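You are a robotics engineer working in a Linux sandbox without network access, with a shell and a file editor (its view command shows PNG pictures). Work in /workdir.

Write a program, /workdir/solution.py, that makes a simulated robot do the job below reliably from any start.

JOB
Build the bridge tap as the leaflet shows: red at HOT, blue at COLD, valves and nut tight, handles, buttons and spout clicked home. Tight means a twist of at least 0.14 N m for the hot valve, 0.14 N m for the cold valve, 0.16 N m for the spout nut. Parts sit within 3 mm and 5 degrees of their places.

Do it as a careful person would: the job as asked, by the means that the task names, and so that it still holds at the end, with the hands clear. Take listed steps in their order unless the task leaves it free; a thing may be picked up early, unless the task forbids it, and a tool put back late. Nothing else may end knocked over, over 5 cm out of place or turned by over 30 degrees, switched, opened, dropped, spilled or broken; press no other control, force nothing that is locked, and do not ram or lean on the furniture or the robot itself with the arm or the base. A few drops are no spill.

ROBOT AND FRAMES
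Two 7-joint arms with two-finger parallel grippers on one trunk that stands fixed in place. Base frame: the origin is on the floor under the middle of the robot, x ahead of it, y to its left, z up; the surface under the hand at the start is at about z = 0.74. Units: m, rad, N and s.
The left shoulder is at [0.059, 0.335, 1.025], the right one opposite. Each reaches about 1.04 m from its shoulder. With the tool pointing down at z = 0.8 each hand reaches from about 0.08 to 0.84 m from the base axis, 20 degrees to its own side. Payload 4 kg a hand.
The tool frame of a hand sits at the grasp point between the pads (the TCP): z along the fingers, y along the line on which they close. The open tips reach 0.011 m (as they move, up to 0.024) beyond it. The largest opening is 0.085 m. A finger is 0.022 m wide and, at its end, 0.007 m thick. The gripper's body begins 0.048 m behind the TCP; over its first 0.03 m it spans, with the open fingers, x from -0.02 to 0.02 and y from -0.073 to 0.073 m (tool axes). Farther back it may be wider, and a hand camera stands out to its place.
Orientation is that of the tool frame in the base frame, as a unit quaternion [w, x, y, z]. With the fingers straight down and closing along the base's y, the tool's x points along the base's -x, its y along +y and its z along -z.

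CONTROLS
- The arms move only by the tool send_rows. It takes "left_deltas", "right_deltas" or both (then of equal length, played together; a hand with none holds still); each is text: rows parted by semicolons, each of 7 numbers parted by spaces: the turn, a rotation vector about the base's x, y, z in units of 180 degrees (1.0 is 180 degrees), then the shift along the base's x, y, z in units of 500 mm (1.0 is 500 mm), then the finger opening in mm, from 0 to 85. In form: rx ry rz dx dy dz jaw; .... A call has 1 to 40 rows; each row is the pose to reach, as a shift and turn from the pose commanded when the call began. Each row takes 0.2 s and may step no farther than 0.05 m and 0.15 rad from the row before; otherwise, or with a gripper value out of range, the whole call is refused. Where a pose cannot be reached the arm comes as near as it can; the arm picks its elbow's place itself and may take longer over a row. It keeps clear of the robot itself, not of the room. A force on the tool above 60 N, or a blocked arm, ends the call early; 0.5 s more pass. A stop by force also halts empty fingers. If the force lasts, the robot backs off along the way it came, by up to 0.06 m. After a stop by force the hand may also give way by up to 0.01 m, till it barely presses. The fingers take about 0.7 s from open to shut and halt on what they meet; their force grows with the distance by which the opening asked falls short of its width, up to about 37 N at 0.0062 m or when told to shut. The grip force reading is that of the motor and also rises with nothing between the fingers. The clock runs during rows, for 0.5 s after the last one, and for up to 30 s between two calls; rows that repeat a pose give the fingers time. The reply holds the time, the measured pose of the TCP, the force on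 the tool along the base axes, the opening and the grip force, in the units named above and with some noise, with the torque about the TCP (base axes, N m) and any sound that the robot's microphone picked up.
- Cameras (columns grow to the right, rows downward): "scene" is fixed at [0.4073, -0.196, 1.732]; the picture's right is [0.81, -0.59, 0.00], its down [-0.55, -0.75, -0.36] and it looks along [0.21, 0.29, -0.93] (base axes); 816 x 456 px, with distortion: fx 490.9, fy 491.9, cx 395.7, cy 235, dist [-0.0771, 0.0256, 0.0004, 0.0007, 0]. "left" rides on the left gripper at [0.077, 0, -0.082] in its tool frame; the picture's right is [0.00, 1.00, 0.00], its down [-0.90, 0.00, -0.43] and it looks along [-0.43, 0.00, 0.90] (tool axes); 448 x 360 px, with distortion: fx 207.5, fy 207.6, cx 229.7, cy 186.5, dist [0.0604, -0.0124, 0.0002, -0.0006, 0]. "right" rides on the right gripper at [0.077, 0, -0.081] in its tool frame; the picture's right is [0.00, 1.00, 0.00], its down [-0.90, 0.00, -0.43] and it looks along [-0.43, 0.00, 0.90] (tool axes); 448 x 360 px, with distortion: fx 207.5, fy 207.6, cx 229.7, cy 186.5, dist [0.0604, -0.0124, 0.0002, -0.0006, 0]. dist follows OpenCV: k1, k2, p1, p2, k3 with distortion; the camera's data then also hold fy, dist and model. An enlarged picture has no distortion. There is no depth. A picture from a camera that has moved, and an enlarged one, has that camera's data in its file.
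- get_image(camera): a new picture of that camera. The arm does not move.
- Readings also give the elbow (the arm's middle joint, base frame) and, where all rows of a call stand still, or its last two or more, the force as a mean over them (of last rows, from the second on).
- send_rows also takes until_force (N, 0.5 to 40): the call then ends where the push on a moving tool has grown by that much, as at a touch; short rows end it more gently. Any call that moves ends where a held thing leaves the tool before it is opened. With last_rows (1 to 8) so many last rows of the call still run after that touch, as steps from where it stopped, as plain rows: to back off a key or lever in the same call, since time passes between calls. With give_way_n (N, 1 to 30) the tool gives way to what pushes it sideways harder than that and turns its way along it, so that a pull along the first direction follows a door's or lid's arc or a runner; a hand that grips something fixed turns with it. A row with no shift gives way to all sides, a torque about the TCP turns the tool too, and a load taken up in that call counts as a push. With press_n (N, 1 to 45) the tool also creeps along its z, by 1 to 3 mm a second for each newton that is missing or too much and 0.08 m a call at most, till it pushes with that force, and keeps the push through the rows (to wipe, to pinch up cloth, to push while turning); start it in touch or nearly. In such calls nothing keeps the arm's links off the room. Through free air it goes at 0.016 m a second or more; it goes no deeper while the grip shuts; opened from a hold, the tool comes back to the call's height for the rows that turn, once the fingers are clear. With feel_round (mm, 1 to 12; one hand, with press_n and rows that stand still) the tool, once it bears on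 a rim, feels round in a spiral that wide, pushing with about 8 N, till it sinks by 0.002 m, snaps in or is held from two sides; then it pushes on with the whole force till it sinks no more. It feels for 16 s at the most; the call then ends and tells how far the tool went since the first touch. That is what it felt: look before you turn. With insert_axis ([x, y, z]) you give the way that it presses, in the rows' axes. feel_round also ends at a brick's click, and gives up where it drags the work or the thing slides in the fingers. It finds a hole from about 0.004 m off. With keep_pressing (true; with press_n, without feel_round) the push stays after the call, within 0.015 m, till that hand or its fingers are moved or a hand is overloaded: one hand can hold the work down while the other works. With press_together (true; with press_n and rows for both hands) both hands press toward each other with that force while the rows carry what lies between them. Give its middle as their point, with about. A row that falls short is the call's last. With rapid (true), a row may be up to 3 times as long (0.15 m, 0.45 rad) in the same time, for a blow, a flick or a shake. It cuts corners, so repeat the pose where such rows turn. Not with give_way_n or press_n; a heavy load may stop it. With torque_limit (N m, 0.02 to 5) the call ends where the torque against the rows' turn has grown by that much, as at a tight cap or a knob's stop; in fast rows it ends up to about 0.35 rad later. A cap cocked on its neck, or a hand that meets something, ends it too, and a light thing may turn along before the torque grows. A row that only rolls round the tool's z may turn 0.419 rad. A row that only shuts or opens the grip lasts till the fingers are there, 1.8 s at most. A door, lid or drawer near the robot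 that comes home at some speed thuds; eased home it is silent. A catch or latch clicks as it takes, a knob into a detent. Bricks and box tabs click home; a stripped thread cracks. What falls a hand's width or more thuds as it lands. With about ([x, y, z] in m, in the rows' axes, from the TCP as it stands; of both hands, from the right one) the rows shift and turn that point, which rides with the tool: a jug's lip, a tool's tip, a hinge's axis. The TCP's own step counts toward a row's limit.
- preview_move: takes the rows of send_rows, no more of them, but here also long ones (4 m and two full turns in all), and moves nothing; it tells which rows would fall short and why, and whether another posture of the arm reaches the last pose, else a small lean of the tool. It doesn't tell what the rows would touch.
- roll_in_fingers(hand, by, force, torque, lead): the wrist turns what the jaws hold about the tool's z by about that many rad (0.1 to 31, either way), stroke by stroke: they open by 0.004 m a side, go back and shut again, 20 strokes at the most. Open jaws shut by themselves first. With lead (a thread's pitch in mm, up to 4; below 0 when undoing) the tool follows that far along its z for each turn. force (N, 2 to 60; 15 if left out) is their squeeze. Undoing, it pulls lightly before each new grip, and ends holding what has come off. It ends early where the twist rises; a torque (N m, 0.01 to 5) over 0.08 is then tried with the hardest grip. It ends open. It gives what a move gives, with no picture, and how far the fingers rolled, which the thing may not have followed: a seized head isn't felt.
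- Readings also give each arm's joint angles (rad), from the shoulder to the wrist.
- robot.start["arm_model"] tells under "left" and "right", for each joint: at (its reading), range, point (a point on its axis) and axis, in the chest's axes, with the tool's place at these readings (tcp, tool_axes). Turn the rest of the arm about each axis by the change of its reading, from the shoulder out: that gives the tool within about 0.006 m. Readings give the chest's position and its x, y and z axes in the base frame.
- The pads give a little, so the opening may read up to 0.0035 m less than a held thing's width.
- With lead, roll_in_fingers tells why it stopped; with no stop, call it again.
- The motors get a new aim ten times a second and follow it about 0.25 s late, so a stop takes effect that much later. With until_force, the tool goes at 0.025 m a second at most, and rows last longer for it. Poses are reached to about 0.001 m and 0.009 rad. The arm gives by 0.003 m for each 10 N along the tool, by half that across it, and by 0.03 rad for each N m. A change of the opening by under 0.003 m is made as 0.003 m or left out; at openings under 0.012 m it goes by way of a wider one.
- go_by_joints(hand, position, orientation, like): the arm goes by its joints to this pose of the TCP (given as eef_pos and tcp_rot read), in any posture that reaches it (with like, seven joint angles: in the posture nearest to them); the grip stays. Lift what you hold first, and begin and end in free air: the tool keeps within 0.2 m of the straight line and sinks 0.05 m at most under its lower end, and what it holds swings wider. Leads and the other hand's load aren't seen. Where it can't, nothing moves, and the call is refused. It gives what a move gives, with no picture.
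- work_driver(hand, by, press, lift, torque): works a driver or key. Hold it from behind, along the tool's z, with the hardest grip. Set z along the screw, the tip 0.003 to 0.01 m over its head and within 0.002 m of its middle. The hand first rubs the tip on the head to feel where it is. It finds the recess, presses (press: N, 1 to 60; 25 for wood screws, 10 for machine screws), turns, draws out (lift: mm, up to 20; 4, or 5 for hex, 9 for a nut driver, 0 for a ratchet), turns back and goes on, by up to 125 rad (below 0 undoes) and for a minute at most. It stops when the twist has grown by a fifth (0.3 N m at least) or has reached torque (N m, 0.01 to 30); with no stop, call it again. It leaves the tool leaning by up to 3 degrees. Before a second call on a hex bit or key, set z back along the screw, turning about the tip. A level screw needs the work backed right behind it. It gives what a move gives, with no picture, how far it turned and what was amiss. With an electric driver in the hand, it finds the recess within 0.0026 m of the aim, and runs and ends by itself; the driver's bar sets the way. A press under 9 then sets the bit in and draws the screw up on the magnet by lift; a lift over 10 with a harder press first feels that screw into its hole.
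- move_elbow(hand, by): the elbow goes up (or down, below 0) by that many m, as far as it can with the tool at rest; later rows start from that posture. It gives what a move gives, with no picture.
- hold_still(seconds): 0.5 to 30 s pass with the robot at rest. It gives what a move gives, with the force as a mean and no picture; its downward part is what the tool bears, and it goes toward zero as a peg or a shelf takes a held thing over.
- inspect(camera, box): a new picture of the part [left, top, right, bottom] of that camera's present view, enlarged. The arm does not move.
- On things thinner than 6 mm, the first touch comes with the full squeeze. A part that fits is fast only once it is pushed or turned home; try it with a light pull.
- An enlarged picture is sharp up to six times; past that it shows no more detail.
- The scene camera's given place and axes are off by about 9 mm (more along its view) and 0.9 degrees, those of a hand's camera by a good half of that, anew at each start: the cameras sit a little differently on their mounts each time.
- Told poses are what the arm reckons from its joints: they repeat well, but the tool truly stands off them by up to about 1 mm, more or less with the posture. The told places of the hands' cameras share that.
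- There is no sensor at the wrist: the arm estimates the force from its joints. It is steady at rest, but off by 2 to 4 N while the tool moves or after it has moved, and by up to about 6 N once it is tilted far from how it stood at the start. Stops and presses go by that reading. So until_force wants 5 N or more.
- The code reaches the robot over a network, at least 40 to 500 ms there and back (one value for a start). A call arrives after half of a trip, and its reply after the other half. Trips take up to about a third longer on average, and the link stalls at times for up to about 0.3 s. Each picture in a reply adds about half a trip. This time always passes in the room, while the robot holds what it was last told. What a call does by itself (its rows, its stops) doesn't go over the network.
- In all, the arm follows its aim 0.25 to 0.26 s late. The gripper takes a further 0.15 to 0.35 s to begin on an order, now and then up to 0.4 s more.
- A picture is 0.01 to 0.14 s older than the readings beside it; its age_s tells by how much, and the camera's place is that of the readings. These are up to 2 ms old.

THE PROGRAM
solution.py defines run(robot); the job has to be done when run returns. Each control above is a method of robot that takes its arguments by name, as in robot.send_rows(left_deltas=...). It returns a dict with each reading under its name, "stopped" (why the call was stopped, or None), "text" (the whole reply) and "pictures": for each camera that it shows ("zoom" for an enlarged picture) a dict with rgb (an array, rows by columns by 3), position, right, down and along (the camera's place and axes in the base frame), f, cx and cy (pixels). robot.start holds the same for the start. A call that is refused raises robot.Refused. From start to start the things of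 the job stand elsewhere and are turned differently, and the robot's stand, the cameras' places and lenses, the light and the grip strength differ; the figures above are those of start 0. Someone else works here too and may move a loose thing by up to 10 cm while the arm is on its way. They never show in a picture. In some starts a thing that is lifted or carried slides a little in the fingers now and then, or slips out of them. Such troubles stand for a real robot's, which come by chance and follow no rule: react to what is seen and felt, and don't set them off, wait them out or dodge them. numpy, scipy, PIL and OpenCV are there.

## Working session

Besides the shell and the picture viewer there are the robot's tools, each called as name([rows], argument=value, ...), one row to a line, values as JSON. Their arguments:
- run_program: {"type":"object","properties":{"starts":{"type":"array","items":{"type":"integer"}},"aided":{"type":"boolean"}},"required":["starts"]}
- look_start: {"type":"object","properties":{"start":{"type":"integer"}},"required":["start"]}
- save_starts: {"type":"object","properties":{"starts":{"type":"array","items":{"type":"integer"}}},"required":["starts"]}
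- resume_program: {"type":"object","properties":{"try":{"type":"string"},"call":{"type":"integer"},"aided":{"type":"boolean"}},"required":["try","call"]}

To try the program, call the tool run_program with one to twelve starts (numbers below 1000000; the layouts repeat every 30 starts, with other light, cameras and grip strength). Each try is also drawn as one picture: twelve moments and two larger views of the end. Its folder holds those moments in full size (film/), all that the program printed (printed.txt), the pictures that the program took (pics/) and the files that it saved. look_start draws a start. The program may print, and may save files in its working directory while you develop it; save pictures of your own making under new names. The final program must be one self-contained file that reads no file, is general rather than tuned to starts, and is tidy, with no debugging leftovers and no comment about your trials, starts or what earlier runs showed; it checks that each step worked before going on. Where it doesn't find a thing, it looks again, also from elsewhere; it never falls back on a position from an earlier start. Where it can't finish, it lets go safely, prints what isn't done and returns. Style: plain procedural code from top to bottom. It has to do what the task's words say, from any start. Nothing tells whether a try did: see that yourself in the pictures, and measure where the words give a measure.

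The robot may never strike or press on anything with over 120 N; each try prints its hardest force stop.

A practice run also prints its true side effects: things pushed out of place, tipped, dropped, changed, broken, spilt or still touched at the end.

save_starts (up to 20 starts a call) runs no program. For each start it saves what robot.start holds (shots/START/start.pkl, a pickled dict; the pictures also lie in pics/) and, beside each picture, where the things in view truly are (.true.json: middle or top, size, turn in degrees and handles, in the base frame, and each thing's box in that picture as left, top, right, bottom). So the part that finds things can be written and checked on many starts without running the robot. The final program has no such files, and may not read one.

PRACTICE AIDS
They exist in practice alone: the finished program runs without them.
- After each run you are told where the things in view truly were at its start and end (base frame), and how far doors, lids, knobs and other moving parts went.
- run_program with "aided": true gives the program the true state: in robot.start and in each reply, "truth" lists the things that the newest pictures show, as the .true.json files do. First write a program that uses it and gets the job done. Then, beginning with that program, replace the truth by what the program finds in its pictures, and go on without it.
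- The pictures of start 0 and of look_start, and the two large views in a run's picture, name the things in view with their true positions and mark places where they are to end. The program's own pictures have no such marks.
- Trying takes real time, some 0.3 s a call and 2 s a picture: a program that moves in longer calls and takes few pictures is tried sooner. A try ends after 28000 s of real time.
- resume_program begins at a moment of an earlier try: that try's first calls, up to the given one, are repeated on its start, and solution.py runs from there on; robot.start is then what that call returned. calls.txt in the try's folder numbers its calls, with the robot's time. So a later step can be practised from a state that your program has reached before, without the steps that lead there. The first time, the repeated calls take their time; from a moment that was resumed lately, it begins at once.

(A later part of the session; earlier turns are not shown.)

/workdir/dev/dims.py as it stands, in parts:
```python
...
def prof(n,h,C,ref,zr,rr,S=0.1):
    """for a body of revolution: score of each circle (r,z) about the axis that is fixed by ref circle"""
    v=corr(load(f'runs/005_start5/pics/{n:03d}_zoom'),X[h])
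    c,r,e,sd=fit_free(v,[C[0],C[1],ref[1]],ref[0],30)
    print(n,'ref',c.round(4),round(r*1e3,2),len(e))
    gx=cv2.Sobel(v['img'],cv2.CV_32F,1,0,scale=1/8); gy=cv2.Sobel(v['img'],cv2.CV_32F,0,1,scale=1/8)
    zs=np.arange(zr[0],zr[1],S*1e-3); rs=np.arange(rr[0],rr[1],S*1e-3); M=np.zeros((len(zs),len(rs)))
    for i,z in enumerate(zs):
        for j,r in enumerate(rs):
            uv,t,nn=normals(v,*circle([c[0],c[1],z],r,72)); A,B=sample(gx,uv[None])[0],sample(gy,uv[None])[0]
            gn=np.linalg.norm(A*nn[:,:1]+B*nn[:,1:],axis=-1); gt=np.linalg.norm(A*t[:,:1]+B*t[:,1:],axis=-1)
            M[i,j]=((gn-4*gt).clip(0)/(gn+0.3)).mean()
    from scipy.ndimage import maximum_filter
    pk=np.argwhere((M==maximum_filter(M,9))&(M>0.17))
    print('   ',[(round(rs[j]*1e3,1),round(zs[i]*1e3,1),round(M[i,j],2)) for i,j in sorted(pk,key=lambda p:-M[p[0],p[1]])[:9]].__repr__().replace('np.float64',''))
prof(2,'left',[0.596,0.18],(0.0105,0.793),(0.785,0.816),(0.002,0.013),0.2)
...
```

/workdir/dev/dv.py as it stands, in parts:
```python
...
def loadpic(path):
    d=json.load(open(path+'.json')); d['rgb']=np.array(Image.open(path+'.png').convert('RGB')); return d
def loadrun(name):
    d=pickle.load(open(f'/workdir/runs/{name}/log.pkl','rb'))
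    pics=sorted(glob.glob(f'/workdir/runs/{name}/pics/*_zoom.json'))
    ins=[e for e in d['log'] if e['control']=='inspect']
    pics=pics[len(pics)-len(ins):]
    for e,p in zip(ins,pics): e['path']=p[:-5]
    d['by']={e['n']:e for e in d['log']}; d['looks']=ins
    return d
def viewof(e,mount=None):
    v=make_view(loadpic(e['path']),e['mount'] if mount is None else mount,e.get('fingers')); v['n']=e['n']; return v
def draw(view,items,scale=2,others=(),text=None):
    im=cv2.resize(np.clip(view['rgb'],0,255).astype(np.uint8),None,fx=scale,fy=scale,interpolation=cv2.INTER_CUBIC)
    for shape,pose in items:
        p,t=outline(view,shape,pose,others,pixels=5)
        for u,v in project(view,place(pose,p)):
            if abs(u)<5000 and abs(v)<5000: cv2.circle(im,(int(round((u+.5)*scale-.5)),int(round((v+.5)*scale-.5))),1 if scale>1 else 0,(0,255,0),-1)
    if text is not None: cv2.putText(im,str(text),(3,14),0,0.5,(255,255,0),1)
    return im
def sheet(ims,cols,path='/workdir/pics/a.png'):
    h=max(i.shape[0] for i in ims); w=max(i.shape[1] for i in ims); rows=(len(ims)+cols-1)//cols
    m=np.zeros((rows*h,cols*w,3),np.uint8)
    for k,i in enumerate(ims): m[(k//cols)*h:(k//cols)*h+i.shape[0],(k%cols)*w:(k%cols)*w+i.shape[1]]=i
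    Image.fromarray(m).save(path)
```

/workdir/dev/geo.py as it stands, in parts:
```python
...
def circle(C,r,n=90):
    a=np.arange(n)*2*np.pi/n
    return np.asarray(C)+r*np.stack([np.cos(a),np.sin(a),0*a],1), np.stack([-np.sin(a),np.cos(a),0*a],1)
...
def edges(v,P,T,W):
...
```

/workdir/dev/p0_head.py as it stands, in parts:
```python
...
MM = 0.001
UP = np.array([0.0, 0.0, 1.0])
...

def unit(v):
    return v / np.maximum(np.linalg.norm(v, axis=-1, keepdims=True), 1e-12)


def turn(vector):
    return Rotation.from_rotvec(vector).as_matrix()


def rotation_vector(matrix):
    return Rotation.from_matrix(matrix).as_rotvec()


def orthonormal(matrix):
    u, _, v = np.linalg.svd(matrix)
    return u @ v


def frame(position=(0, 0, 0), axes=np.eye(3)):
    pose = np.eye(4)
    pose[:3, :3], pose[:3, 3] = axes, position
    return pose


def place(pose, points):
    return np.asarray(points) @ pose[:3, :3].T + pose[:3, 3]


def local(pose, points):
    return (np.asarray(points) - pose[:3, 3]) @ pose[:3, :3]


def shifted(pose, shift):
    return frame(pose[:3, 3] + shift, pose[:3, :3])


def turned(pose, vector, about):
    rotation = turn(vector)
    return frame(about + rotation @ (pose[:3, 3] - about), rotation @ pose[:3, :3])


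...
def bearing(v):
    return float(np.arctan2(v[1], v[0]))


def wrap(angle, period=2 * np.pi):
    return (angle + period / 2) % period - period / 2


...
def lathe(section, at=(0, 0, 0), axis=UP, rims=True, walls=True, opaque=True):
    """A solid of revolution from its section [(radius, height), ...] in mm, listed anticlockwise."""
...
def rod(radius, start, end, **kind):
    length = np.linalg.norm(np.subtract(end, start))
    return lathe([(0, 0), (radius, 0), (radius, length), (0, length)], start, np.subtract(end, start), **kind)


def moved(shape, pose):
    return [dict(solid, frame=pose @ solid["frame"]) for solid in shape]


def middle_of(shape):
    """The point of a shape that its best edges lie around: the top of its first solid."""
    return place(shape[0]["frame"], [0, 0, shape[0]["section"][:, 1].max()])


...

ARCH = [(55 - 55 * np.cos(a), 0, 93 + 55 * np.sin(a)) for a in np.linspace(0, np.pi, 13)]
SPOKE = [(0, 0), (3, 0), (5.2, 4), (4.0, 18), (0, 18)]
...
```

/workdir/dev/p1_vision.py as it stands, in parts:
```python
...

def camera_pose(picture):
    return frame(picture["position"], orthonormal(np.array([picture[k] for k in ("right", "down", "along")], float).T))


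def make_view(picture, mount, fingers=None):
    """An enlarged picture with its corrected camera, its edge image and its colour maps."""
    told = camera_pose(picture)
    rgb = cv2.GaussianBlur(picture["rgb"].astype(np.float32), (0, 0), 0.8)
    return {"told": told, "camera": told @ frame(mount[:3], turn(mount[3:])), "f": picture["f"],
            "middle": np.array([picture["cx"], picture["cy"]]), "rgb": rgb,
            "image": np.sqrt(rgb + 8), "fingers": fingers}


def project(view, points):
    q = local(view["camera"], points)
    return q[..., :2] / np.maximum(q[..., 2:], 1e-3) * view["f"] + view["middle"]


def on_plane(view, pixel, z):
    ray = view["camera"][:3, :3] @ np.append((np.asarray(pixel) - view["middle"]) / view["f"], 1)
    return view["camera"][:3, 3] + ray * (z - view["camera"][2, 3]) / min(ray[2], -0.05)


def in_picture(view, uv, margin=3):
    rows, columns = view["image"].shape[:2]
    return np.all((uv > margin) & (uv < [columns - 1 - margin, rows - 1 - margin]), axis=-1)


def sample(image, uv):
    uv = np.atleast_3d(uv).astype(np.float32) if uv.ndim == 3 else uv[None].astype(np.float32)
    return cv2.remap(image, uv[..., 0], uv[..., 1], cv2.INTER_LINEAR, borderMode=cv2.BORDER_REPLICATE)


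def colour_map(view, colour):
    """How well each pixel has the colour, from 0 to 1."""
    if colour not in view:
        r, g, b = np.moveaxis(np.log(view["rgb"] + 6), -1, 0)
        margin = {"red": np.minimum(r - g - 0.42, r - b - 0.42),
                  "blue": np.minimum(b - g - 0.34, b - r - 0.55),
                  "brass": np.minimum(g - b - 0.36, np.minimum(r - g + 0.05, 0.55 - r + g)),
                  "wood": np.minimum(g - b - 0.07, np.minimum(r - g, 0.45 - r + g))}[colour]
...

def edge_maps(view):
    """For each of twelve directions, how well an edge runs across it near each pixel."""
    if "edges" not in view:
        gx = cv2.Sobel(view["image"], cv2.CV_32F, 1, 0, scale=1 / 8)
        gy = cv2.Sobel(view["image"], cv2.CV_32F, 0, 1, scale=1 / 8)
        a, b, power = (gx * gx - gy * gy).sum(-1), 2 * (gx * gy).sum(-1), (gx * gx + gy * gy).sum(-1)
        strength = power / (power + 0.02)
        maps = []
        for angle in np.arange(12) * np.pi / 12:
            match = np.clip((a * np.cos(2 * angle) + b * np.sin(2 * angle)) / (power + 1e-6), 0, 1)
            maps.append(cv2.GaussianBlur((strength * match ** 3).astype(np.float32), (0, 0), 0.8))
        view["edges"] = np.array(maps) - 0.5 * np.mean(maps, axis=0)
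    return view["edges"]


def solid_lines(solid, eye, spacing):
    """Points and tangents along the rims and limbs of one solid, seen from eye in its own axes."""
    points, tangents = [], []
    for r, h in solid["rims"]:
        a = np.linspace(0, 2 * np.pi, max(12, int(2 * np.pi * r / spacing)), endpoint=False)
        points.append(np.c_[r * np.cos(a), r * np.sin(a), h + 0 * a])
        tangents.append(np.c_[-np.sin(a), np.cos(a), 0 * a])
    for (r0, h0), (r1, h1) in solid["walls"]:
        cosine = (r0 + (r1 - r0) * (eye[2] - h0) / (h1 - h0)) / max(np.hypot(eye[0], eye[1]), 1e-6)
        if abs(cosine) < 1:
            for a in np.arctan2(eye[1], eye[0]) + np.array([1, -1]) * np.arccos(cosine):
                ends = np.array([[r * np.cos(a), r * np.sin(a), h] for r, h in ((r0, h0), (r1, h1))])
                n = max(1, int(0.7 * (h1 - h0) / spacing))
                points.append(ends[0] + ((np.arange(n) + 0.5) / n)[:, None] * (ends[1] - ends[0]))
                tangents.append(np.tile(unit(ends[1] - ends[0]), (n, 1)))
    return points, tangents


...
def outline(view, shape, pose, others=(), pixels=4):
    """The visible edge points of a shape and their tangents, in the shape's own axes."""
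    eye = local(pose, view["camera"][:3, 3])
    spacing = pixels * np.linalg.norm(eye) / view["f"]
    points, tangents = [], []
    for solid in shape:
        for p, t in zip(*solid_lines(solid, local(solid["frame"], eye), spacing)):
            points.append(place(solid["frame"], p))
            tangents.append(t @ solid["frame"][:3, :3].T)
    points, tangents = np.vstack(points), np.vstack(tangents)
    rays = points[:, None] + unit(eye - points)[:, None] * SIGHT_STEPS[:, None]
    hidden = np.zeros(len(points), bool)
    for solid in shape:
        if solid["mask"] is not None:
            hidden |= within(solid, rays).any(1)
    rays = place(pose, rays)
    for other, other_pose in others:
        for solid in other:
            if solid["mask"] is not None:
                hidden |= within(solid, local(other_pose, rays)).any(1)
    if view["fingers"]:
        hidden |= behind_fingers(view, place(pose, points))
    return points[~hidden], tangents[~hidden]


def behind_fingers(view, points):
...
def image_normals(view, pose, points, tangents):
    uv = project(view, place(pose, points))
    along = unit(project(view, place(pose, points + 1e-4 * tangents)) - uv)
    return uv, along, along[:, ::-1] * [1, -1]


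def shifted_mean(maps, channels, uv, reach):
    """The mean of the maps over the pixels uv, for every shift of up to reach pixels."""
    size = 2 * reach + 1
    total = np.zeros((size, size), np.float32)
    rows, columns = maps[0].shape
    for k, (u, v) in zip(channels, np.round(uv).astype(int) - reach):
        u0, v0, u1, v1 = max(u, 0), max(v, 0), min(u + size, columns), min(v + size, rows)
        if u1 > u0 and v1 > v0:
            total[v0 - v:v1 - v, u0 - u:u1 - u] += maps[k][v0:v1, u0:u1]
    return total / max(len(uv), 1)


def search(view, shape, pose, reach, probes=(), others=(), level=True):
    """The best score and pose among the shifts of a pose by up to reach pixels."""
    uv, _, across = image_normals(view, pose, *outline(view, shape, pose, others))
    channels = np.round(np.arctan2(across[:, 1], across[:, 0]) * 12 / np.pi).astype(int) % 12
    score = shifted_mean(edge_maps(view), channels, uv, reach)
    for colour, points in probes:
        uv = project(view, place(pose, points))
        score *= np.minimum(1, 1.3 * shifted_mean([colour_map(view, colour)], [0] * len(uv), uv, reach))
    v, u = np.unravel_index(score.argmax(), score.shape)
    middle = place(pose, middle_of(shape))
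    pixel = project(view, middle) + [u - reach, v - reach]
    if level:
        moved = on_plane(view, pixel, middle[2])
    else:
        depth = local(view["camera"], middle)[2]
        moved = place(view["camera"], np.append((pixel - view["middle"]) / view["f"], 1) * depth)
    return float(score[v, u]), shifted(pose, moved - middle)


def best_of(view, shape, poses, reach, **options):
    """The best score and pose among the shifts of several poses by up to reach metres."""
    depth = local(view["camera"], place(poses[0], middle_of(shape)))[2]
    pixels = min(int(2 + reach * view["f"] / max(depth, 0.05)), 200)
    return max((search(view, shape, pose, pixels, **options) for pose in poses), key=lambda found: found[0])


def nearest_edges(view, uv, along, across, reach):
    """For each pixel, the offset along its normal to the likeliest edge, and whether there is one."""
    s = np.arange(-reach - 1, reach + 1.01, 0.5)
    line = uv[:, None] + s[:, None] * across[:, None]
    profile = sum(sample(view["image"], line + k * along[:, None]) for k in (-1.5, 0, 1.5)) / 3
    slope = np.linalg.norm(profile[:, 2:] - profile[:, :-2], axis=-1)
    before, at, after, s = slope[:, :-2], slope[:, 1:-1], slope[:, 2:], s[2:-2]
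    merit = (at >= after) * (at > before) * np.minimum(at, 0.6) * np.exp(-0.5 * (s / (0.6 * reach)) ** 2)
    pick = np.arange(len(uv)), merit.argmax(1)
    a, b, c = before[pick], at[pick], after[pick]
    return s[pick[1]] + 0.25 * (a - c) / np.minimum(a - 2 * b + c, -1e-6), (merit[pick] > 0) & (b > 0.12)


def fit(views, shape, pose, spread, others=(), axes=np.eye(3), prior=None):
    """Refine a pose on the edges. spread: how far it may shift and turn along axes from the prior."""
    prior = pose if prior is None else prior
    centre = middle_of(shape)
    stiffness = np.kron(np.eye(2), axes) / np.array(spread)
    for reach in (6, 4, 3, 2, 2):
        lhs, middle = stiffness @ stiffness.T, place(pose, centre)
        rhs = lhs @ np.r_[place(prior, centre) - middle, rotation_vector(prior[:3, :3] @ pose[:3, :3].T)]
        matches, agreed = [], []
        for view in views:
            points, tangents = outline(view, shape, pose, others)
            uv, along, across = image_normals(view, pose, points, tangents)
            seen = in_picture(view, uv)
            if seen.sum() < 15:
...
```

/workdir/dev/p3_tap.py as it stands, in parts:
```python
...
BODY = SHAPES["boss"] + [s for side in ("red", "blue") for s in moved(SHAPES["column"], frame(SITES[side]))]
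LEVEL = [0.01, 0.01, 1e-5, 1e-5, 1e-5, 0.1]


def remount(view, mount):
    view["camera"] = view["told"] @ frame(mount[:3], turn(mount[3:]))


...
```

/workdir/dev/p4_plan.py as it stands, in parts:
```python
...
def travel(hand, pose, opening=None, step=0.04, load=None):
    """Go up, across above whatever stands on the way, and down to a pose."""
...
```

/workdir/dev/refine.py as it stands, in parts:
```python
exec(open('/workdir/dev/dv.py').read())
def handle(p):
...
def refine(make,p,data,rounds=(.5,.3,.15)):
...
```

```bash
cd /workdir; mkdir -p dev/old && cp dev/p[0-9]_*.py dev/hooks.py dev/x2.py dev/old/
python3 - <<'E'
import re
s=open('dev/p0_head.py').read()
a=s.index('ARCH = [')
s=s[:a]+'''def circle(radius, height, count):
    angles = np.linspace(0, 2 * np.pi, count, endpoint=False)
    return np.c_[radius * np.cos(angles), radius * np.sin(angles), np.full(count, height)]


def skin(shape, spacing=6 * MM):
    """Points spread over a shape's surface."""
    return np.vstack([place(solid["frame"], circle(r, h, int(1 + 2 * np.pi * r / spacing)))
                      for solid in shape for p, q in zip(solid["section"], np.roll(solid["section"], -1, 0))
                      for r, h in np.linspace(p, q, int(1 + np.linalg.norm(q - p) / spacing), endpoint=False)])


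ARCH = [(55 - 55 * np.cos(a), 0, 93 + 55 * np.sin(a)) for a in np.linspace(0, np.pi, 13)]
SPOKE = [(0, 0), (3.4, 0), (5.4, 4), (3.9, 18), (0, 18)]
# The first two solids of each shape are round about its upright axis, and show even when it is in its holder.
SHAPES = {
    "valve": [lathe([(0, 34.8), (10.4, 34.8), (10.4, 38), (0, 38)]),
              lathe([(0, 38), (4, 38), (4, 59), (3, 60), (0, 60)]),
              rod(8.7, (0, 0, 0), (0, 0, 20)),
              rod(13, (0, 0, 20), (0, 0, 34.8), rims=False, walls=False)],
    "shroud": [lathe([(4.5, 0), (20.5, 0), (20.5, 18.8), (15, 24), (4.5, 24)])],
    "ring": [lathe([(16.4, 0), (21, 0), (21, 8), (16.4, 8), (15.3, 6.9), (15.3, 1.1)])],
    "nut": [lathe([(16.2, 0), (20.3, 0), (20.3, 16), (10.85, 16), (9.35, 14.5), (9.35, 12.2), (16.2, 12.2)])],
    "handle": [lathe([(5.35, 18.2), (12, 18.2), (12, 26), (6.35, 26), (5.35, 25)]),
               lathe([(4.3, 0), (12, 0), (12, 18.2), (4.3, 18.2)])]
              + [lathe(SPOKE, (29 * x, 29 * y, 11.7), (-x, -y, 0)) for x, y in ((1, 0), (0, 1), (-1, 0), (0, -1))],
    "button": [lathe([(0, 0), (4.8, 0), (4.8, 6), (11, 6), (11, 14), (9, 16), (0, 16)])],
    "spout": [lathe([(0, 31), (12.5, 31), (12.5, 35), (9, 36.5), (0, 36.5)]),
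              rod(9, (0, 0, 36.5), ARCH[0], rims=False),
              rod(8.3, (0, 0, 0), (0, 0, 31)),
              rod(11.5, (110, 0, 70), (110, 0, 90))]
             + [rod(9, a, b, rims=False, opaque=False) for a, b in zip(ARCH, ARCH[1:])],
    "column": [lathe([(9.6, 37), (21, 37), (21, 62), (11.7, 62), (9.6, 60.8)])],
    "boss": [lathe([(8.7, 66), (15, 66), (15, 83), (10.4, 83), (8.7, 82)]),
             rod(21, (0, 0, 60), (0, 0, 66))],
}
SKINS = {kind: skin(shape) for kind, shape in SHAPES.items()}
'''
open('dev/p0_head.py','w').write(s)

s=open('dev/p1_vision.py').read()
a=s.index('def make_view'); b=s.index('def project')
s=s[:a]+'''def make_view(picture, told, mount, fingers):
    """An enlarged picture with its camera's told pose, the mount's error, and the tool's pose and opening."""
    rgb = cv2.GaussianBlur(picture["rgb"].astype(np.float32), (0, 0), 0.8)
    view = {"told": told, "f": picture["f"], "middle": np.array([picture["cx"], picture["cy"]]),
            "rgb": rgb, "image": np.sqrt(rgb + 8), "fingers": fingers}
    remount(view, mount)
    return view


def remount(view, mount):
    view["camera"] = view["told"] @ frame(mount[:3], turn(mount[3:]))


'''+s[b:]
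a=s.index('def sample'); b=s.index('def edge_maps')
s=s[:a]+'''def sample(image, uv):
    uv = uv.astype(np.float32)
    return cv2.remap(image, uv[..., 0], uv[..., 1], cv2.INTER_LINEAR, borderMode=cv2.BORDER_REPLICATE)


def redness(view, points):
    """The usual colour at some points: above zero where they are red, below it where they are blue."""
    rgb = sample(view["rgb"], project(view, points)[None])[0]
    return float(np.median((rgb[:, 0] - rgb[:, 2]) / (rgb.sum(1) + 1)))


'''+s[b:]
s=s.replace('''        a = np.linspace(0, 2 * np.pi, max(12, int(2 * np.pi * r / spacing)), endpoint=False)
        points.append(np.c_[r * np.cos(a), r * np.sin(a), h + 0 * a])
        tangents.append(np.c_[-np.sin(a), np.cos(a), 0 * a])
''','''        points.append(circle(r, h, max(12, int(2 * np.pi * r / spacing))))
        tangents.append(points[-1][:, [1, 0, 2]] * [-1 / r, 1 / r, 0])
''')
s=s.replace('''    if view["fingers"]:
        hidden |= behind_fingers(view, place(pose, points))
''','''    hidden |= behind_fingers(view, place(pose, points))
''')
s=s.replace('def search(view, shape, pose, reach, probes=(), others=(), level=True):','def search(view, shape, pose, reach, others=(), level=True):')
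s=s.replace('''    for colour, points in probes:
        uv = project(view, place(pose, points))
        score *= np.minimum(1, 1.3 * shifted_mean([colour_map(view, colour)], [0] * len(uv), uv, reach))
''','')
s=s.replace('def nearest_edges','''def scan(view, shape, rests, cell=90):
    """For each cell of a view, the best score and pose of a shape that lies there in one of the rest poses."""
    rows, columns = view["image"].shape[:2]
    found = []
    for pixel in np.mgrid[cell // 2:columns:cell, cell // 2:rows:cell].reshape(2, -1).T:
        middles = [place(rest, middle_of(shape)) for rest in rests]
        poses = [shifted(rest, on_plane(view, pixel, middle[2]) - middle) for rest, middle in zip(rests, middles)]
        found.append(max((search(view, shape, pose, cell // 2) for pose in poses), key=first))
    return sorted(found, key=first, reverse=True)


def nearest_edges''')
s=s.replace("key=lambda found: found[0])","key=first)")
open('dev/p1_vision.py','w').write(s)
s=open('dev/p0_head.py').read()
s=s.replace('def unit(v):','def first(items):\n    return items[0]\n\n\ndef unit(v):')
open('dev/p0_head.py','w').write(s)
s=open('dev/dv.py').read()
s=s.replace('''    v=make_view(loadpic(e['path']),e['mount'] if mount is None else mount,e.get('fingers')); v['n']=e['n']; return v''',
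'''    v=make_view(loadpic(e['path']),e['told'],e['mount'] if mount is None else mount,e.get('fingers')); v['n']=e['n']; return v''')
open('dev/dv.py','w').write(s)
E
cat > dev/t6.py <<'E'
exec(open('/workdir/dev/dv.py').read())
TR={'valve':[(.66,.18),(.595,.18)],'shroud':[(.675,.27),(.595,.27)],'ring':[(.755,.27)],'nut':[(.57,-.185)],'handle':[(.595,-.28),(.695,-.28)],'button':[(.765,.18),(.715,.18)],'spout':[(.82,-.129)],'boss':[(.665,0)]}
ST={'valve':2,'button':16}
for name in sys.argv[1:]:
    d=loadrun(name)
    tiles=[e for e in d['looks'] if 'measure_body' not in e['tag'] and 'calibrate' not in e['tag']]
    views=[viewof(e,d['state'][e['hand']]['mount']) for e in tiles]
    print(name,len(views)); t0=time.time()
    for kind in TR:
        shape=SHAPES[kind][:2]; res=[]
        for v in views:
            for sc,pose in scan(v,shape,[frame([0,0,.751+ST.get(kind,0)*MM])])[:4]:
                sc2,pose=best_of(v,shape,[pose],.004)
                pose,q,_=fit([v],shape,pose,LEVEL)
                ok=min(np.hypot(*(pose[:2,3]-t)) for t in TR[kind])
                res.append((round(sc2,2),round(q,2),round(sc,2),v['n'],tuple(pose[:2,3].round(3)),ok))
        res.sort(reverse=True)
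        print(kind,'TRUE ',[(r[0],r[1],r[2],round(r[5]*1e3,1)) for r in res if r[5]<.008])
        print('     false',[(r[0],r[1],[float(x) for x in r[4]]) for r in res if r[5]>=.008][:4])
    print(time.time()-t0)
E
python3 dev/t6.py 012_start12 012_start21 012_start2 | sed 's/np.float64//g'
```

```text
012_start12 8
valve TRUE  [(0.56, 0.73, 0.43, (6.0)), (0.54, 0.72, 0.43, (3.2)), (0.54, 0.68, 0.4, (5.9)), (0.5, 0.69, 0.38, (3.2)), (0.39, 0.63, 0.33, (2.6))]
     false [(0.5, 0.0, [0.503, 0.027]), (0.41, 0.3, [0.666, 0.085]), (0.36, 0.41, [0.667, 0.085]), (0.35, 0.41, [0.597, -0.276])]
shroud TRUE  [(0.52, 0.55, 0.55, (7.4)), (0.48, 0.41, 0.48, (5.0)), (0.42, 0.45, 0.41, (4.4))]
     false [(0.57, 0.43, [0.75, 0.262]), (0.38, 0.39, [0.667, -0.023]), (0.37, 0.5, [0.57, -0.186]), (0.37, 0.4, [0.663, 0.037])]
ring TRUE  [(0.65, 0.51, 0.65, (2.8))]
     false [(0.44, 0.34, [0.662, 0.181]), (0.43, 0.45, [0.598, 0.272]), (0.43, 0.43, [0.678, 0.271]), (0.43, 0.34, [0.662, 0.181])]
nut TRUE  [(0.62, 0.79, 0.61, (1.7)), (0.61, 0.84, 0.62, (1.8)), (0.61, 0.84, 0.55, (1.8))]
     false [(0.67, 0.39, [0.751, 0.264]), (0.46, 0.43, [0.598, 0.182]), (0.46, 0.36, [0.597, 0.181]), (0.44, 0.43, [0.598, 0.182])]
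handle TRUE  [(0.51, 0.7, 0.5, (1.6)), (0.48, 0.74, 0.48, (1.3)), (0.47, 0.74, 0.46, (1.4))]
     false [(0.83, 0.0, [0.495, -0.017]), (0.69, 0.0, [0.575, 0.324]), (0.53, 0.55, [0.664, 0.183]), (0.52, 0.55, [0.664, 0.183])]
button TRUE  [(0.65, 0.55, 0.66, (1.0)), (0.65, 0.55, 0.66, (1.0)), (0.65, 0.55, 0.59, (1.0)), (0.64, 0.55, 0.61, (1.0)), (0.63, 0.52, 0.67, (1.1)), (0.63, 0.52, 0.57, (1.1)), (0.57, 0.62, 0.58, (1.2)), (0.57, 0.62, 0.55, (1.2)), (0.57, 0.57, 0.58, (0.9)), (0.45, 0.56, 0.25, (2.1))]
     false [(0.63, 0.47, [0.598, 0.182]), (0.61, 0.51, [0.599, 0.182]), (0.6, 0.61, [0.663, 0.182]), (0.59, 0.65, [0.663, 0.182])]
spout TRUE  [(0.48, 0.52, 0.39, (1.0)), (0.37, 0.51, 0.35, (0.9))]
     false [(0.74, 0.0, [0.568, -0.024]), (0.6, 0.71, [0.662, 0.18]), (0.59, 0.73, [0.662, 0.179]), (0.44, 0.59, [0.712, 0.18])]
boss TRUE  [(0.57, 0.79, 0.52, (1.6)), (0.56, 0.79, 0.51, (1.6)), (0.34, 0.83, 0.32, (1.5))]
     false [(0.6, 0.0, [0.56, -0.03]), (0.42, 0.26, [0.732, 0.246]), (0.41, 0.47, [0.668, 0.01]), (0.39, 0.33, [0.585, -0.184])]
3.77878737449646
012_start21 8
valve TRUE  [(0.57, 0.8, 0.46, (1.3)), (0.57, 0.77, 0.5, (1.4)), (0.56, 0.8, 0.36, (1.3)), (0.56, 0.64, 0.43, (0.9)), (0.53, 0.64, 0.43, (1.0)), (0.51, 0.71, 0.38, (1.2)), (0.46, 0.61, 0.36, (1.5))]
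     false [(0.38, 0.27, [0.665, 0.08]), (0.38, 0.24, [0.664, 0.08]), (0.36, 0.37, [0.667, -0.027]), (0.35, 0.42, [0.714, 0.181])]
shroud TRUE  [(0.65, 0.8, 0.65, (2.5)), (0.64, 0.78, 0.63, (2.5)), (0.61, 0.7, 0.63, (2.7)), (0.61, 0.7, 0.6, (2.7))]
     false [(0.66, 0.0, [0.534, 0.03]), (0.65, 0.54, [0.753, 0.269]), (0.41, 0.42, [0.662, 0.183]), (0.41, 0.39, [0.662, 0.182])]
ring TRUE  [(0.8, 0.61, 0.8, (3.0))]
     false [(0.58, 0.51, [0.677, 0.277]), (0.58, 0.51, [0.677, 0.277]), (0.52, 0.47, [0.592, 0.277]), (0.52, 0.47, [0.592, 0.277])]
nut TRUE  [(0.61, 0.4, 0.62, (3.3)), (0.6, 0.39, 0.6, (3.3))]
     false [(0.69, 0.0, [0.532, 0.029]), (0.65, 0.32, [0.754, 0.269]), (0.46, 0.27, [0.591, 0.182]), (0.46, 0.24, [0.59, 0.181])]
handle TRUE  [(0.52, 0.76, 0.51, (4.1)), (0.49, 0.75, 0.47, (3.3)), (0.49, 0.74, 0.49, (3.2))]
     false [(0.5, 0.5, [0.661, 0.183]), (0.5, 0.48, [0.661, 0.183]), (0.49, 0.5, [0.661, 0.183]), (0.49, 0.48, [0.661, 0.183])]
button TRUE  [(0.7, 0.64, 0.64, (1.6)), (0.7, 0.64, 0.52, (1.6)), (0.68, 0.62, 0.62, (1.6)), (0.54, 0.73, 0.44, (1.9)), (0.54, 0.67, 0.38, (2.0))]
     false [(0.64, 0.57, [0.593, 0.182]), (0.64, 0.55, [0.593, 0.182]), (0.64, 0.55, [0.593, 0.182]), (0.59, 0.38, [0.749, 0.264])]
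spout TRUE  [(0.48, 0.53, 0.33, (4.8)), (0.48, 0.47, 0.36, (3.8)), (0.45, 0.56, 0.32, (6.1))]
     false [(0.58, 0.67, [0.659, 0.179]), (0.58, 0.66, [0.659, 0.179]), (0.55, 0.67, [0.659, 0.179]), (0.43, 0.48, [0.712, 0.18])]
boss TRUE  [(0.54, 0.69, 0.52, (1.5)), (0.47, 0.48, 0.44, (5.6)), (0.46, 0.5, 0.31, (5.6)), (0.44, 0.67, 0.42, (1.6)), (0.32, 0.64, 0.31, (5.7))]
     false [(0.46, 0.31, [0.738, 0.252]), (0.41, 0.36, [0.583, -0.181]), (0.41, 0.32, [0.583, -0.181]), (0.41, 0.26, [0.66, 0.18])]
3.69557523727417
012_start2 8
valve TRUE  [(0.58, 0.75, 0.48, (1.2)), (0.57, 0.6, 0.46, (0.9)), (0.56, 0.77, 0.43, (1.3)), (0.55, 0.77, 0.41, (1.3))]
     false [(0.56, 0.0, [0.568, -0.041]), (0.49, 0.44, [0.591, -0.276]), (0.37, 0.39, [0.661, 0.03]), (0.36, 0.35, [0.568, -0.186])]
shroud TRUE  [(0.66, 0.8, 0.66, (1.3)), (0.62, 0.72, 0.62, (1.4)), (0.56, 0.8, 0.56, (1.5))]
     false [(0.65, 0.51, [0.753, 0.267]), (0.6, 0.0, [0.533, 0.325]), (0.45, 0.23, [0.562, -0.186]), (0.45, 0.23, [0.562, -0.186])]
ring TRUE  [(0.8, 0.56, 0.8, (1.4))]
     false [(0.59, 0.52, [0.677, 0.275]), (0.54, 0.46, [0.593, 0.275]), (0.52, 0.48, [0.677, 0.275]), (0.46, 0.31, [0.662, 0.181])]
nut TRUE  [(0.65, 0.28, 0.65, (7.6)), (0.64, 0.29, 0.65, (7.6))]
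     false [(0.66, 0.46, [0.754, 0.267]), (0.64, 0.28, [0.562, -0.186]), (0.46, 0.31, [0.592, 0.181]), (0.46, 0.28, [0.591, 0.18])]
handle TRUE  [(0.49, 0.65, 0.51, (8.0)), (0.46, 0.6, 0.44, (6.1)), (0.44, 0.66, 0.46, (6.2))]
     false [(0.59, 0.0, [0.568, 0.321]), (0.51, 0.53, [0.661, 0.182]), (0.5, 0.5, [0.661, 0.182]), (0.47, 0.53, [0.661, 0.182])]
button TRUE  [(0.66, 0.61, 0.67, (0.9)), (0.66, 0.61, 0.65, (0.9)), (0.65, 0.63, 0.66, (0.9)), (0.65, 0.63, 0.66, (0.9)), (0.65, 0.63, 0.65, (0.9)), (0.65, 0.63, 0.64, (0.9)), (0.53, 0.62, 0.55, (0.8)), (0.48, 0.65, 0.31, (0.8))]
     false [(0.64, 0.46, [0.594, 0.182]), (0.62, 0.48, [0.594, 0.181]), (0.6, 0.44, [0.749, 0.261]), (0.59, 0.41, [0.661, 0.181])]
spout TRUE  [(0.53, 0.59, 0.42, (3.4)), (0.44, 0.58, 0.37, (3.4))]
     false [(0.78, 0.0, [0.554, 0.019]), (0.64, 0.71, [0.66, 0.179]), (0.58, 0.76, [0.661, 0.179]), (0.46, 0.33, [0.589, -0.281])]
boss TRUE  [(0.55, 0.42, 0.52, (5.6)), (0.55, 0.42, 0.5, (5.6)), (0.54, 0.64, 0.51, (0.4)), (0.54, 0.64, 0.45, (0.4)), (0.35, 0.65, 0.33, (0.2)), (0.34, 0.57, 0.32, (5.0))]
     false [(0.8, 0.0, [0.549, 0.049]), (0.48, 0.24, [0.738, 0.249]), (0.44, 0.28, [0.579, -0.184]), (0.43, 0.34, [0.579, -0.182])]
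3.6241064071655273
```

```bash
cd /workdir; python3 - <<'E'
s=open('dev/p1_vision.py').read()
s=s.replace("return total / max(len(uv), 1)","return total / max(len(uv), 40)")
s=s.replace('''def fit(views, shape, pose, spread, others=(), axes=np.eye(3), prior=None):
    """Refine a pose on the edges. spread: how far it may shift and turn along axes from the prior."""
    prior = pose if prior is None else prior
    centre = middle_of(shape)
    stiffness = np.kron(np.eye(2), axes) / np.array(spread)
''','''def fit(views, shape, pose, spread, others=(), axes=np.eye(3), prior=None):
    """Refine a pose on the edges. spread: how far it may shift and turn along axes from the prior."""
    prior = pose if prior is None else prior
    centre = middle_of(shape)
    stiffness = np.kron(np.eye(2), axes) / np.array(spread)
''')
a=s.index('def fit(')
s=s[:a]+'''def fit(view, shape, pose, spread, others=(), prior=None):
    """Refine a pose on the edges; spread says how far it may shift and turn from the prior.

    Gives the share of the outline that lies on edges, the pose, and the edges matched.
    """
    prior = pose if prior is None else prior
    centre, stiffness = middle_of(shape), np.diag(np.power(spread, -2.0))
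    for reach in (6, 4, 3, 2, 2):
        points, tangents = outline(view, shape, pose, others)
        uv, along, across = image_normals(view, pose, points, tangents)
        seen = in_picture(view, uv)
        if seen.sum() < 40:
            return 0.0, pose, None
        points, uv, along, across = points[seen], uv[seen], along[seen], across[seen]
        offset, found = nearest_edges(view, uv, along, across, reach)
        world, middle = place(pose, points), place(pose, centre)
        slope = np.stack([((project(view, world + 1e-5 * d) - uv) * across).sum(1) / 1e-5 for d in np.eye(3)], 1)
        jacobian = np.c_[slope, np.cross(world - middle, slope)]
        weight = found / (1 + (offset / (0.3 * reach)) ** 2) * 40 / len(uv)
        drift = np.r_[place(prior, centre) - middle, rotation_vector(prior[:3, :3] @ pose[:3, :3].T)]
        step = np.linalg.solve(stiffness + jacobian.T * weight @ jacobian,
                               stiffness @ drift + jacobian.T * weight @ offset)
        pose = shifted(turned(pose, step[3:], middle), step[:3])
    good = found & (np.abs(offset) < 0.9)
    return float(good.mean()), pose, (view, points[good], (uv + offset[:, None] * across)[good], across[good])


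def measure(view, shape, poses, reach, others=()):
    """The quality and pose of a thing that lies about as in one of the poses, level unless it is plainly not."""
    pose = best_of(view, shape, poses, reach, others=others)[1]
    level, free = fit(view, shape, pose, LEVEL, others), fit(view, shape, pose, FREE, others)
    return free[:2] if free[0] > level[0] + 0.12 else level[:2]


def spun(pose, angles):
    """A pose, turned about its own axis by each of the angles."""
    return [pose @ frame(axes=turn(angle * UP)) for angle in angles]
'''
s=s.replace('''def camera_pose(picture)''','''LEVEL = [0.01, 0.01, 1e-5, 1e-5, 1e-5, 0.1]
FREE = [0.005, 0.005, 0.005, 0.05, 0.05, 0.1]
GOOD_FIT = 0.5


def camera_pose(picture)''',1)
open('dev/p1_vision.py','w').write(s)
E
cat > dev/p2_motion.py <<'E'


# ---------------------------------------------------------------- moving and looking

HANDS = ("left", "right")
WRIST = 0.3095
FULL_STRETCH = 0.722
GIVE = 0.7 * MM
EASY_POSTURE = [-0.3, 0.5, -0.6, 1.4, 0.3, 1.4, -0.3]
STILL = np.zeros(3)
STATE = {}


def act(control, **arguments):
    reply = getattr(STATE["robot"], control)(**arguments)
    STATE["readings"].update(reply)
    return reply


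def reading(hand, name):
    return np.array(STATE["readings"][f"{hand}_{name}"])


def tool_pose(hand):
    return frame(reading(hand, "eef_pos"), Rotation.from_quat(np.roll(reading(hand, "tcp_rot"), -1)).as_matrix())


def describe_hand(start, hand):
    """What the program keeps about an arm: its shoulder, its camera, and the pose and opening last asked of it."""
    model, picture = start["arm_model"][hand], start["pictures"][hand]
    chest = frame(start["chest position"], np.array(start["chest axes"]).T)
    tool = frame(start[hand + "_eef_pos"], orthonormal(chest[:3, :3] @ np.array(model["tool_axes"]).T))
    return {"shoulder": place(chest, model["point"][1]), "told mount": np.linalg.inv(tool) @ camera_pose(picture),
            "mount": np.zeros(6), "lens": picture, "aim": tool, "opening": 0.085}


def pointing(azimuth, lean=0.0):
    """Tool axes: fingers down, camera toward the azimuth, tips leaning that way about the closing line."""
    return turn([0, 0, azimuth]) @ turn([0, -lean, 0]) @ np.diag([1.0, -1.0, -1.0])


def heading(pose):
    return bearing(pose[:3, 1]) + np.pi / 2


def outward(hand, point):
    return bearing(point - STATE[hand]["shoulder"])


def twist(hand, pose):
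    """How far the wrist is turned from the middle of its range."""
    return wrap(heading(pose) - outward(hand, pose[:3, 3]))


def backed(pose, distance):
    return shifted(pose, -distance * pose[:3, 2])


def within_reach(hand, pose):
    """The pose, drawn toward the shoulder as far as the arm's length asks."""
    arm = place(pose, [0, 0, -WRIST]) - STATE[hand]["shoulder"]
    span = np.sqrt(max(FULL_STRETCH ** 2 - arm[2] ** 2, 0.01))
    return shifted(pose, -unit(arm * [1, 1, 0]) * max(0, np.hypot(*arm[:2]) - span))


def nearest_hand(point):
    return min(HANDS, key=lambda hand: np.linalg.norm(point - STATE[hand]["shoulder"]) - 0.02 * (hand == STATE["busy"]))


def send(hand, rows, **options):
    """Send rows of (turn, shift, opening), each counted from the hand's aim, and keep track of that aim."""
    arm = STATE[hand]
    text = "; ".join(" ".join(f"{v:.6f}" for v in (*np.divide(spin, np.pi), *np.divide(shift, 0.5), opening / MM))
                     for spin, shift, opening in rows)
    reply = act("send_rows", **{hand + "_deltas": text}, **options)
    spin, shift, arm["opening"] = rows[-1]
    if "press_n" in options:
        arm["aim"] = shifted(tool_pose(hand), -GIVE * max(reading(hand, "force")[2], 0) * UP)
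    elif reply["stopped"]:
        arm["aim"] = tool_pose(hand)
    else:
        arm["aim"] = frame(arm["aim"][:3, 3] + shift, turn(spin) @ arm["aim"][:3, :3])
    return reply


def nudge(hand, shift=STILL, spin=STILL, rows=1, opening=None, **options):
    opening = STATE[hand]["opening"] if opening is None else opening
    return send(hand, [(spin * k / rows, shift * k / rows, opening) for k in range(1, rows + 1)], **options)


def route(hand, start, waypoints, step):
    """Poses a row apart through the waypoints, turning the way that keeps the wrist off its limits."""
    poses = []
    for end in waypoints:
        spin = twist(hand, end) - twist(hand, start) + wrap(outward(hand, end[:3, 3]) - outward(hand, start[:3, 3]))
        tip = rotation_vector(turn(-spin * UP) @ end[:3, :3] @ start[:3, :3].T)
        shift = end[:3, 3] - start[:3, 3]
        count = int(np.ceil(max(np.linalg.norm(shift) / step, np.linalg.norm(spin * UP + tip) / 0.14) - 1e-6))
        poses += [frame(start[:3, 3] + t * shift, turn(t * spin * UP) @ turn(t * tip) @ start[:3, :3])
                  for t in np.arange(1, count + 1) / max(count, 1)]
        start = end
    return poses + [start]


def go(hand, *waypoints, opening=None, step=0.04):
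    """Move through the waypoints in free air; tells whether the arm got there without being stopped."""
    arm = STATE[hand]
    opening = arm["opening"] if opening is None else opening
    poses = route(hand, arm["aim"], waypoints, step)
    for begin in range(0, len(poses), 21):
        aim = arm["aim"]
        rows = [(rotation_vector(p[:3, :3] @ aim[:3, :3].T), p[:3, 3] - aim[:3, 3], opening) for p in poses[begin:begin + 21]]
        if send(hand, rows)["stopped"]:
            return False
    # Each landing scatters a little about the aim, so only a large miss is taken at its word.
    shift, spin = miss(hand, arm["aim"])
    trust = 1 if np.linalg.norm(shift) > 1.8 * MM or np.linalg.norm(spin) > 0.015 else 0.35
    arm["aim"] = frame(arm["aim"][:3, 3] + trust * shift, turn(trust * spin) @ arm["aim"][:3, :3])
    return True


def miss(hand, pose):
    """The shift and turn by which the tool stands off a pose."""
    now = tool_pose(hand)
    return now[:3, 3] - pose[:3, 3], rotation_vector(now[:3, :3] @ pose[:3, :3].T)


def go_exactly(hand, *waypoints, within=MM, **options):
    """Move slowly through the waypoints, and once or twice more to the last where the tool lands off it."""
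    for _ in range(3):
        if not go(hand, *waypoints, step=0.02, **options):
            return False
        waypoints = waypoints[-1:]
        error = np.linalg.norm(miss(hand, waypoints[0])[0])
        if error < within:
            break
    return error < 3 * MM


def press(hand, force, rows=5):
    """Push straight down with a force until the hand sinks no more; tells whether something snapped in."""
    for _ in range(5):
        before = reading(hand, "eef_pos")[2]
        reply = nudge(hand, rows=rows, press_n=force, insert_axis=[0, 0, -1])
        if clicked(reply):
            return True
        if reply["stopped"] or before - reading(hand, "eef_pos")[2] < 0.4 * MM or reading(hand, "force")[2] > 0.8 * force:
            break
        rows = 5
    return False


def clicked(reply):
    return any(sound in str(reply.get("heard")) for sound in ("snap", "click"))


def unload(hand):
    """Take back the push that a press has left in the arm."""
    depth = -miss(hand, STATE[hand]["aim"])[0][2]
    if depth < -MM:
        nudge(hand, -depth * UP, rows=2)


def look(hand, point, radius):
    """An enlarged view of what lies within a radius of a point."""
    lens, told_mount = STATE[hand]["lens"], STATE[hand]["told mount"]
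    q = local(tool_pose(hand) @ told_mount, point)
    ray, size = q[:2] / q[2], np.array(lens["rgb"].shape[1::-1])
    middle = [lens["cx"], lens["cy"]] + lens["f"] * ray * (1 + lens["dist"][0] * min(ray @ ray, 2))
    half = size * np.clip(lens["f"] * radius / q[2] / size[1], 1 / 12, 1 / 2)
    middle = np.clip(middle, half, size - half)
    box = [int(round(v)) for v in (*(middle - half), *(middle + half))]
    picture = act("inspect", camera=hand, box=box)["pictures"]["zoom"]
    tool = frame(reading(hand, "eef_pos"), camera_pose(picture)[:3, :3] @ told_mount[:3, :3].T)
    return make_view(picture, tool @ told_mount, STATE[hand]["mount"], (tool, float(reading(hand, "grip_width"))))


def viewpoint(hand, point, distance, aside=0.0, lean=0.0, above=0.2):
    """A tool pose from which the camera sees a point at a distance, a little above its picture's middle."""
    axes, mount = pointing(outward(hand, point) + aside, lean), STATE[hand]["told mount"]
    return within_reach(hand, frame(point - axes @ place(mount, distance * unit(np.array([0, -above, 1]))), axes))


def rest_pose(hand):
    return frame(STATE[hand]["shoulder"] * [1, 1.25, 1] + [0.42, 0, -0.02], pointing(0, 0.3))


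def unwind(hand):
    """Bring an arm to its rest by its joints, in the posture that leaves them the most room."""
    pose = rest_pose(hand)
    quaternion = np.roll(Rotation.from_matrix(pose[:3, :3]).as_quat(), 1)
    try:
        act("go_by_joints", hand=hand, position=pose[:3, 3].tolist(), orientation=quaternion.tolist(), like=EASY_POSTURE)
        STATE[hand]["aim"] = tool_pose(hand)
    except STATE["robot"].Refused:
        go(hand, pose)


def park(hand):
    if np.linalg.norm(miss(hand, rest_pose(hand))[0]) > 0.03:
        travel(hand, rest_pose(hand), step=0.048)


def use(hand):
    """Make room for one hand."""
    STATE["busy"] = hand
    park(HANDS[hand == "left"])
E
sed -i 's/    depth = -miss(hand, STATE\[hand\]\["aim"\])\[0\]\[2\]/    depth = miss(hand, STATE[hand]["aim"])[0][2]/; s/    if depth < -MM:/    if depth > MM:/; s/        nudge(hand, -depth \* UP, rows=2)/        nudge(hand, depth * UP, rows=2)/' dev/p2_motion.py
git -C /workdir status 2>/dev/null | head -1; grep -n "heard" runs/013_start3/printed.txt | head -5; grep -n "stopped" runs/013_start3/printed.txt | cut -c1-300 | head
```

```text
188:   ! 298 523.8 {'heard': 'snap'}
208:   ! 323 554.9 {'heard': 'snap'}
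228:   ! 349 589.0 {'heard': 'snap'}
250:   ! 377 619.5 {'heard': 'snap'}
25:   ! 67 148.2 {'stopped': 'stopped in row 3 (left hand): the torque grew by the amount asked; the commanded pose is now the measured one', 'stopped in row 3 (left hand)': 'the torque grew by the amount asked; the commanded pose is now the measu
58:   ! 122 263.9 {'stopped': 'stopped in row 3 (right hand): the torque grew by the amount asked; the commanded pose is now the measured one', 'stopped in row 3 (right hand)': 'the torque grew by the amount asked; the commanded pose is now the mea
121:   ! 212 386.6 {'stopped': 'stopped in row 5 (right hand): it sank and bears again, or is held from two sides; the commanded pose is now the measured one', 'the right tool went since the first touch': [0.0005, -0.0031, -0.0037], 'stopped in row 
132:   ! 240 453.6 {'stopped': 'stopped in row 8 (right hand): the torque grew by the amount asked; the commanded pose is now the measured one', 'stopped in row 8 (right hand)': 'the torque grew by the amount asked; the commanded pose is now the mea
141:   ! 251 465.7 {'stopped': 'stopped in row 3 (right hand): the torque grew by the amount asked; the commanded pose is now the measured one', 'stopped in row 3 (right hand)': 'the torque grew by the amount asked; the commanded pose is now the mea
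150:   ! 261 475.7 {'stopped': 'stopped in row 4 (right hand): the torque grew by the amount asked; the commanded pose is now the measured one', 'stopped in row 4 (right hand)': 'the torque grew by the amount asked; the commanded pose is now the mea
159:   ! 272 486.4 {'stopped': 'stopped in row 3 (right hand): the torque grew by the amount asked; the commanded pose is now the measured one', 'stopped in row 3 (right hand)': 'the torque grew by the amount asked; the commanded pose is now the mea
181:   ! 294 515.6 {'stopped': 'stopped in row 5 (right hand): it sank and bears again, or is held from two sides; the commanded pose is now the measured one', 'the right tool went since the first touch': [-0.0017, -0.0042, -0.0114], 'stopped in row
```

```bash
cd /workdir; cat > dev/t7.py <<'E'
exec(open('/workdir/dev/dv.py').read())
d=loadrun('013_start4'); tap=frame([.665,0,.751])
cols=[s for y in (75,-75) for s in moved(SHAPES['column'],frame([0,y*MM,0]))]
B=SHAPES['boss']+cols
ims=[]
for e in d['looks'][:10][::3]:
    v=viewof(e,d['state'][e['hand']]['mount'])
    q,pose,_=fit(v,B,best_of(v,B,[tap],.01)[1],FREE)
    extra=[rod(10,(0,-54,48),(0,54,48),rims=False),rod(26,(0,75,6),(0,75,11)),rod(26,(0,-75,6),(0,-75,11))]
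    im=draw(v,[(B+extra,pose)],2,text='%.2f'%q)
    for h,c in ((6,(255,0,255)),):
        P=np.array([[x,y,h] for x,y in ((65,120),(65,-120),(-65,-120),(-65,120))])*MM
        cv2.polylines(im,[np.round(project(v,place(pose,P))*2+.5).astype(np.int32)],True,c,1)
    for y in (75,-75):
        u=project(v,place(pose,np.array([-45,y,6])*MM))*2; cv2.circle(im,tuple(int(a) for a in u),5,(255,255,0),1)
    ims.append(im)
sheet(ims,2)
E
mv dev/p3_tap.py dev/p4_plan.py dev/p6_steps.py /tmp/; python3 dev/t7.py
```

```text
(no output)
```

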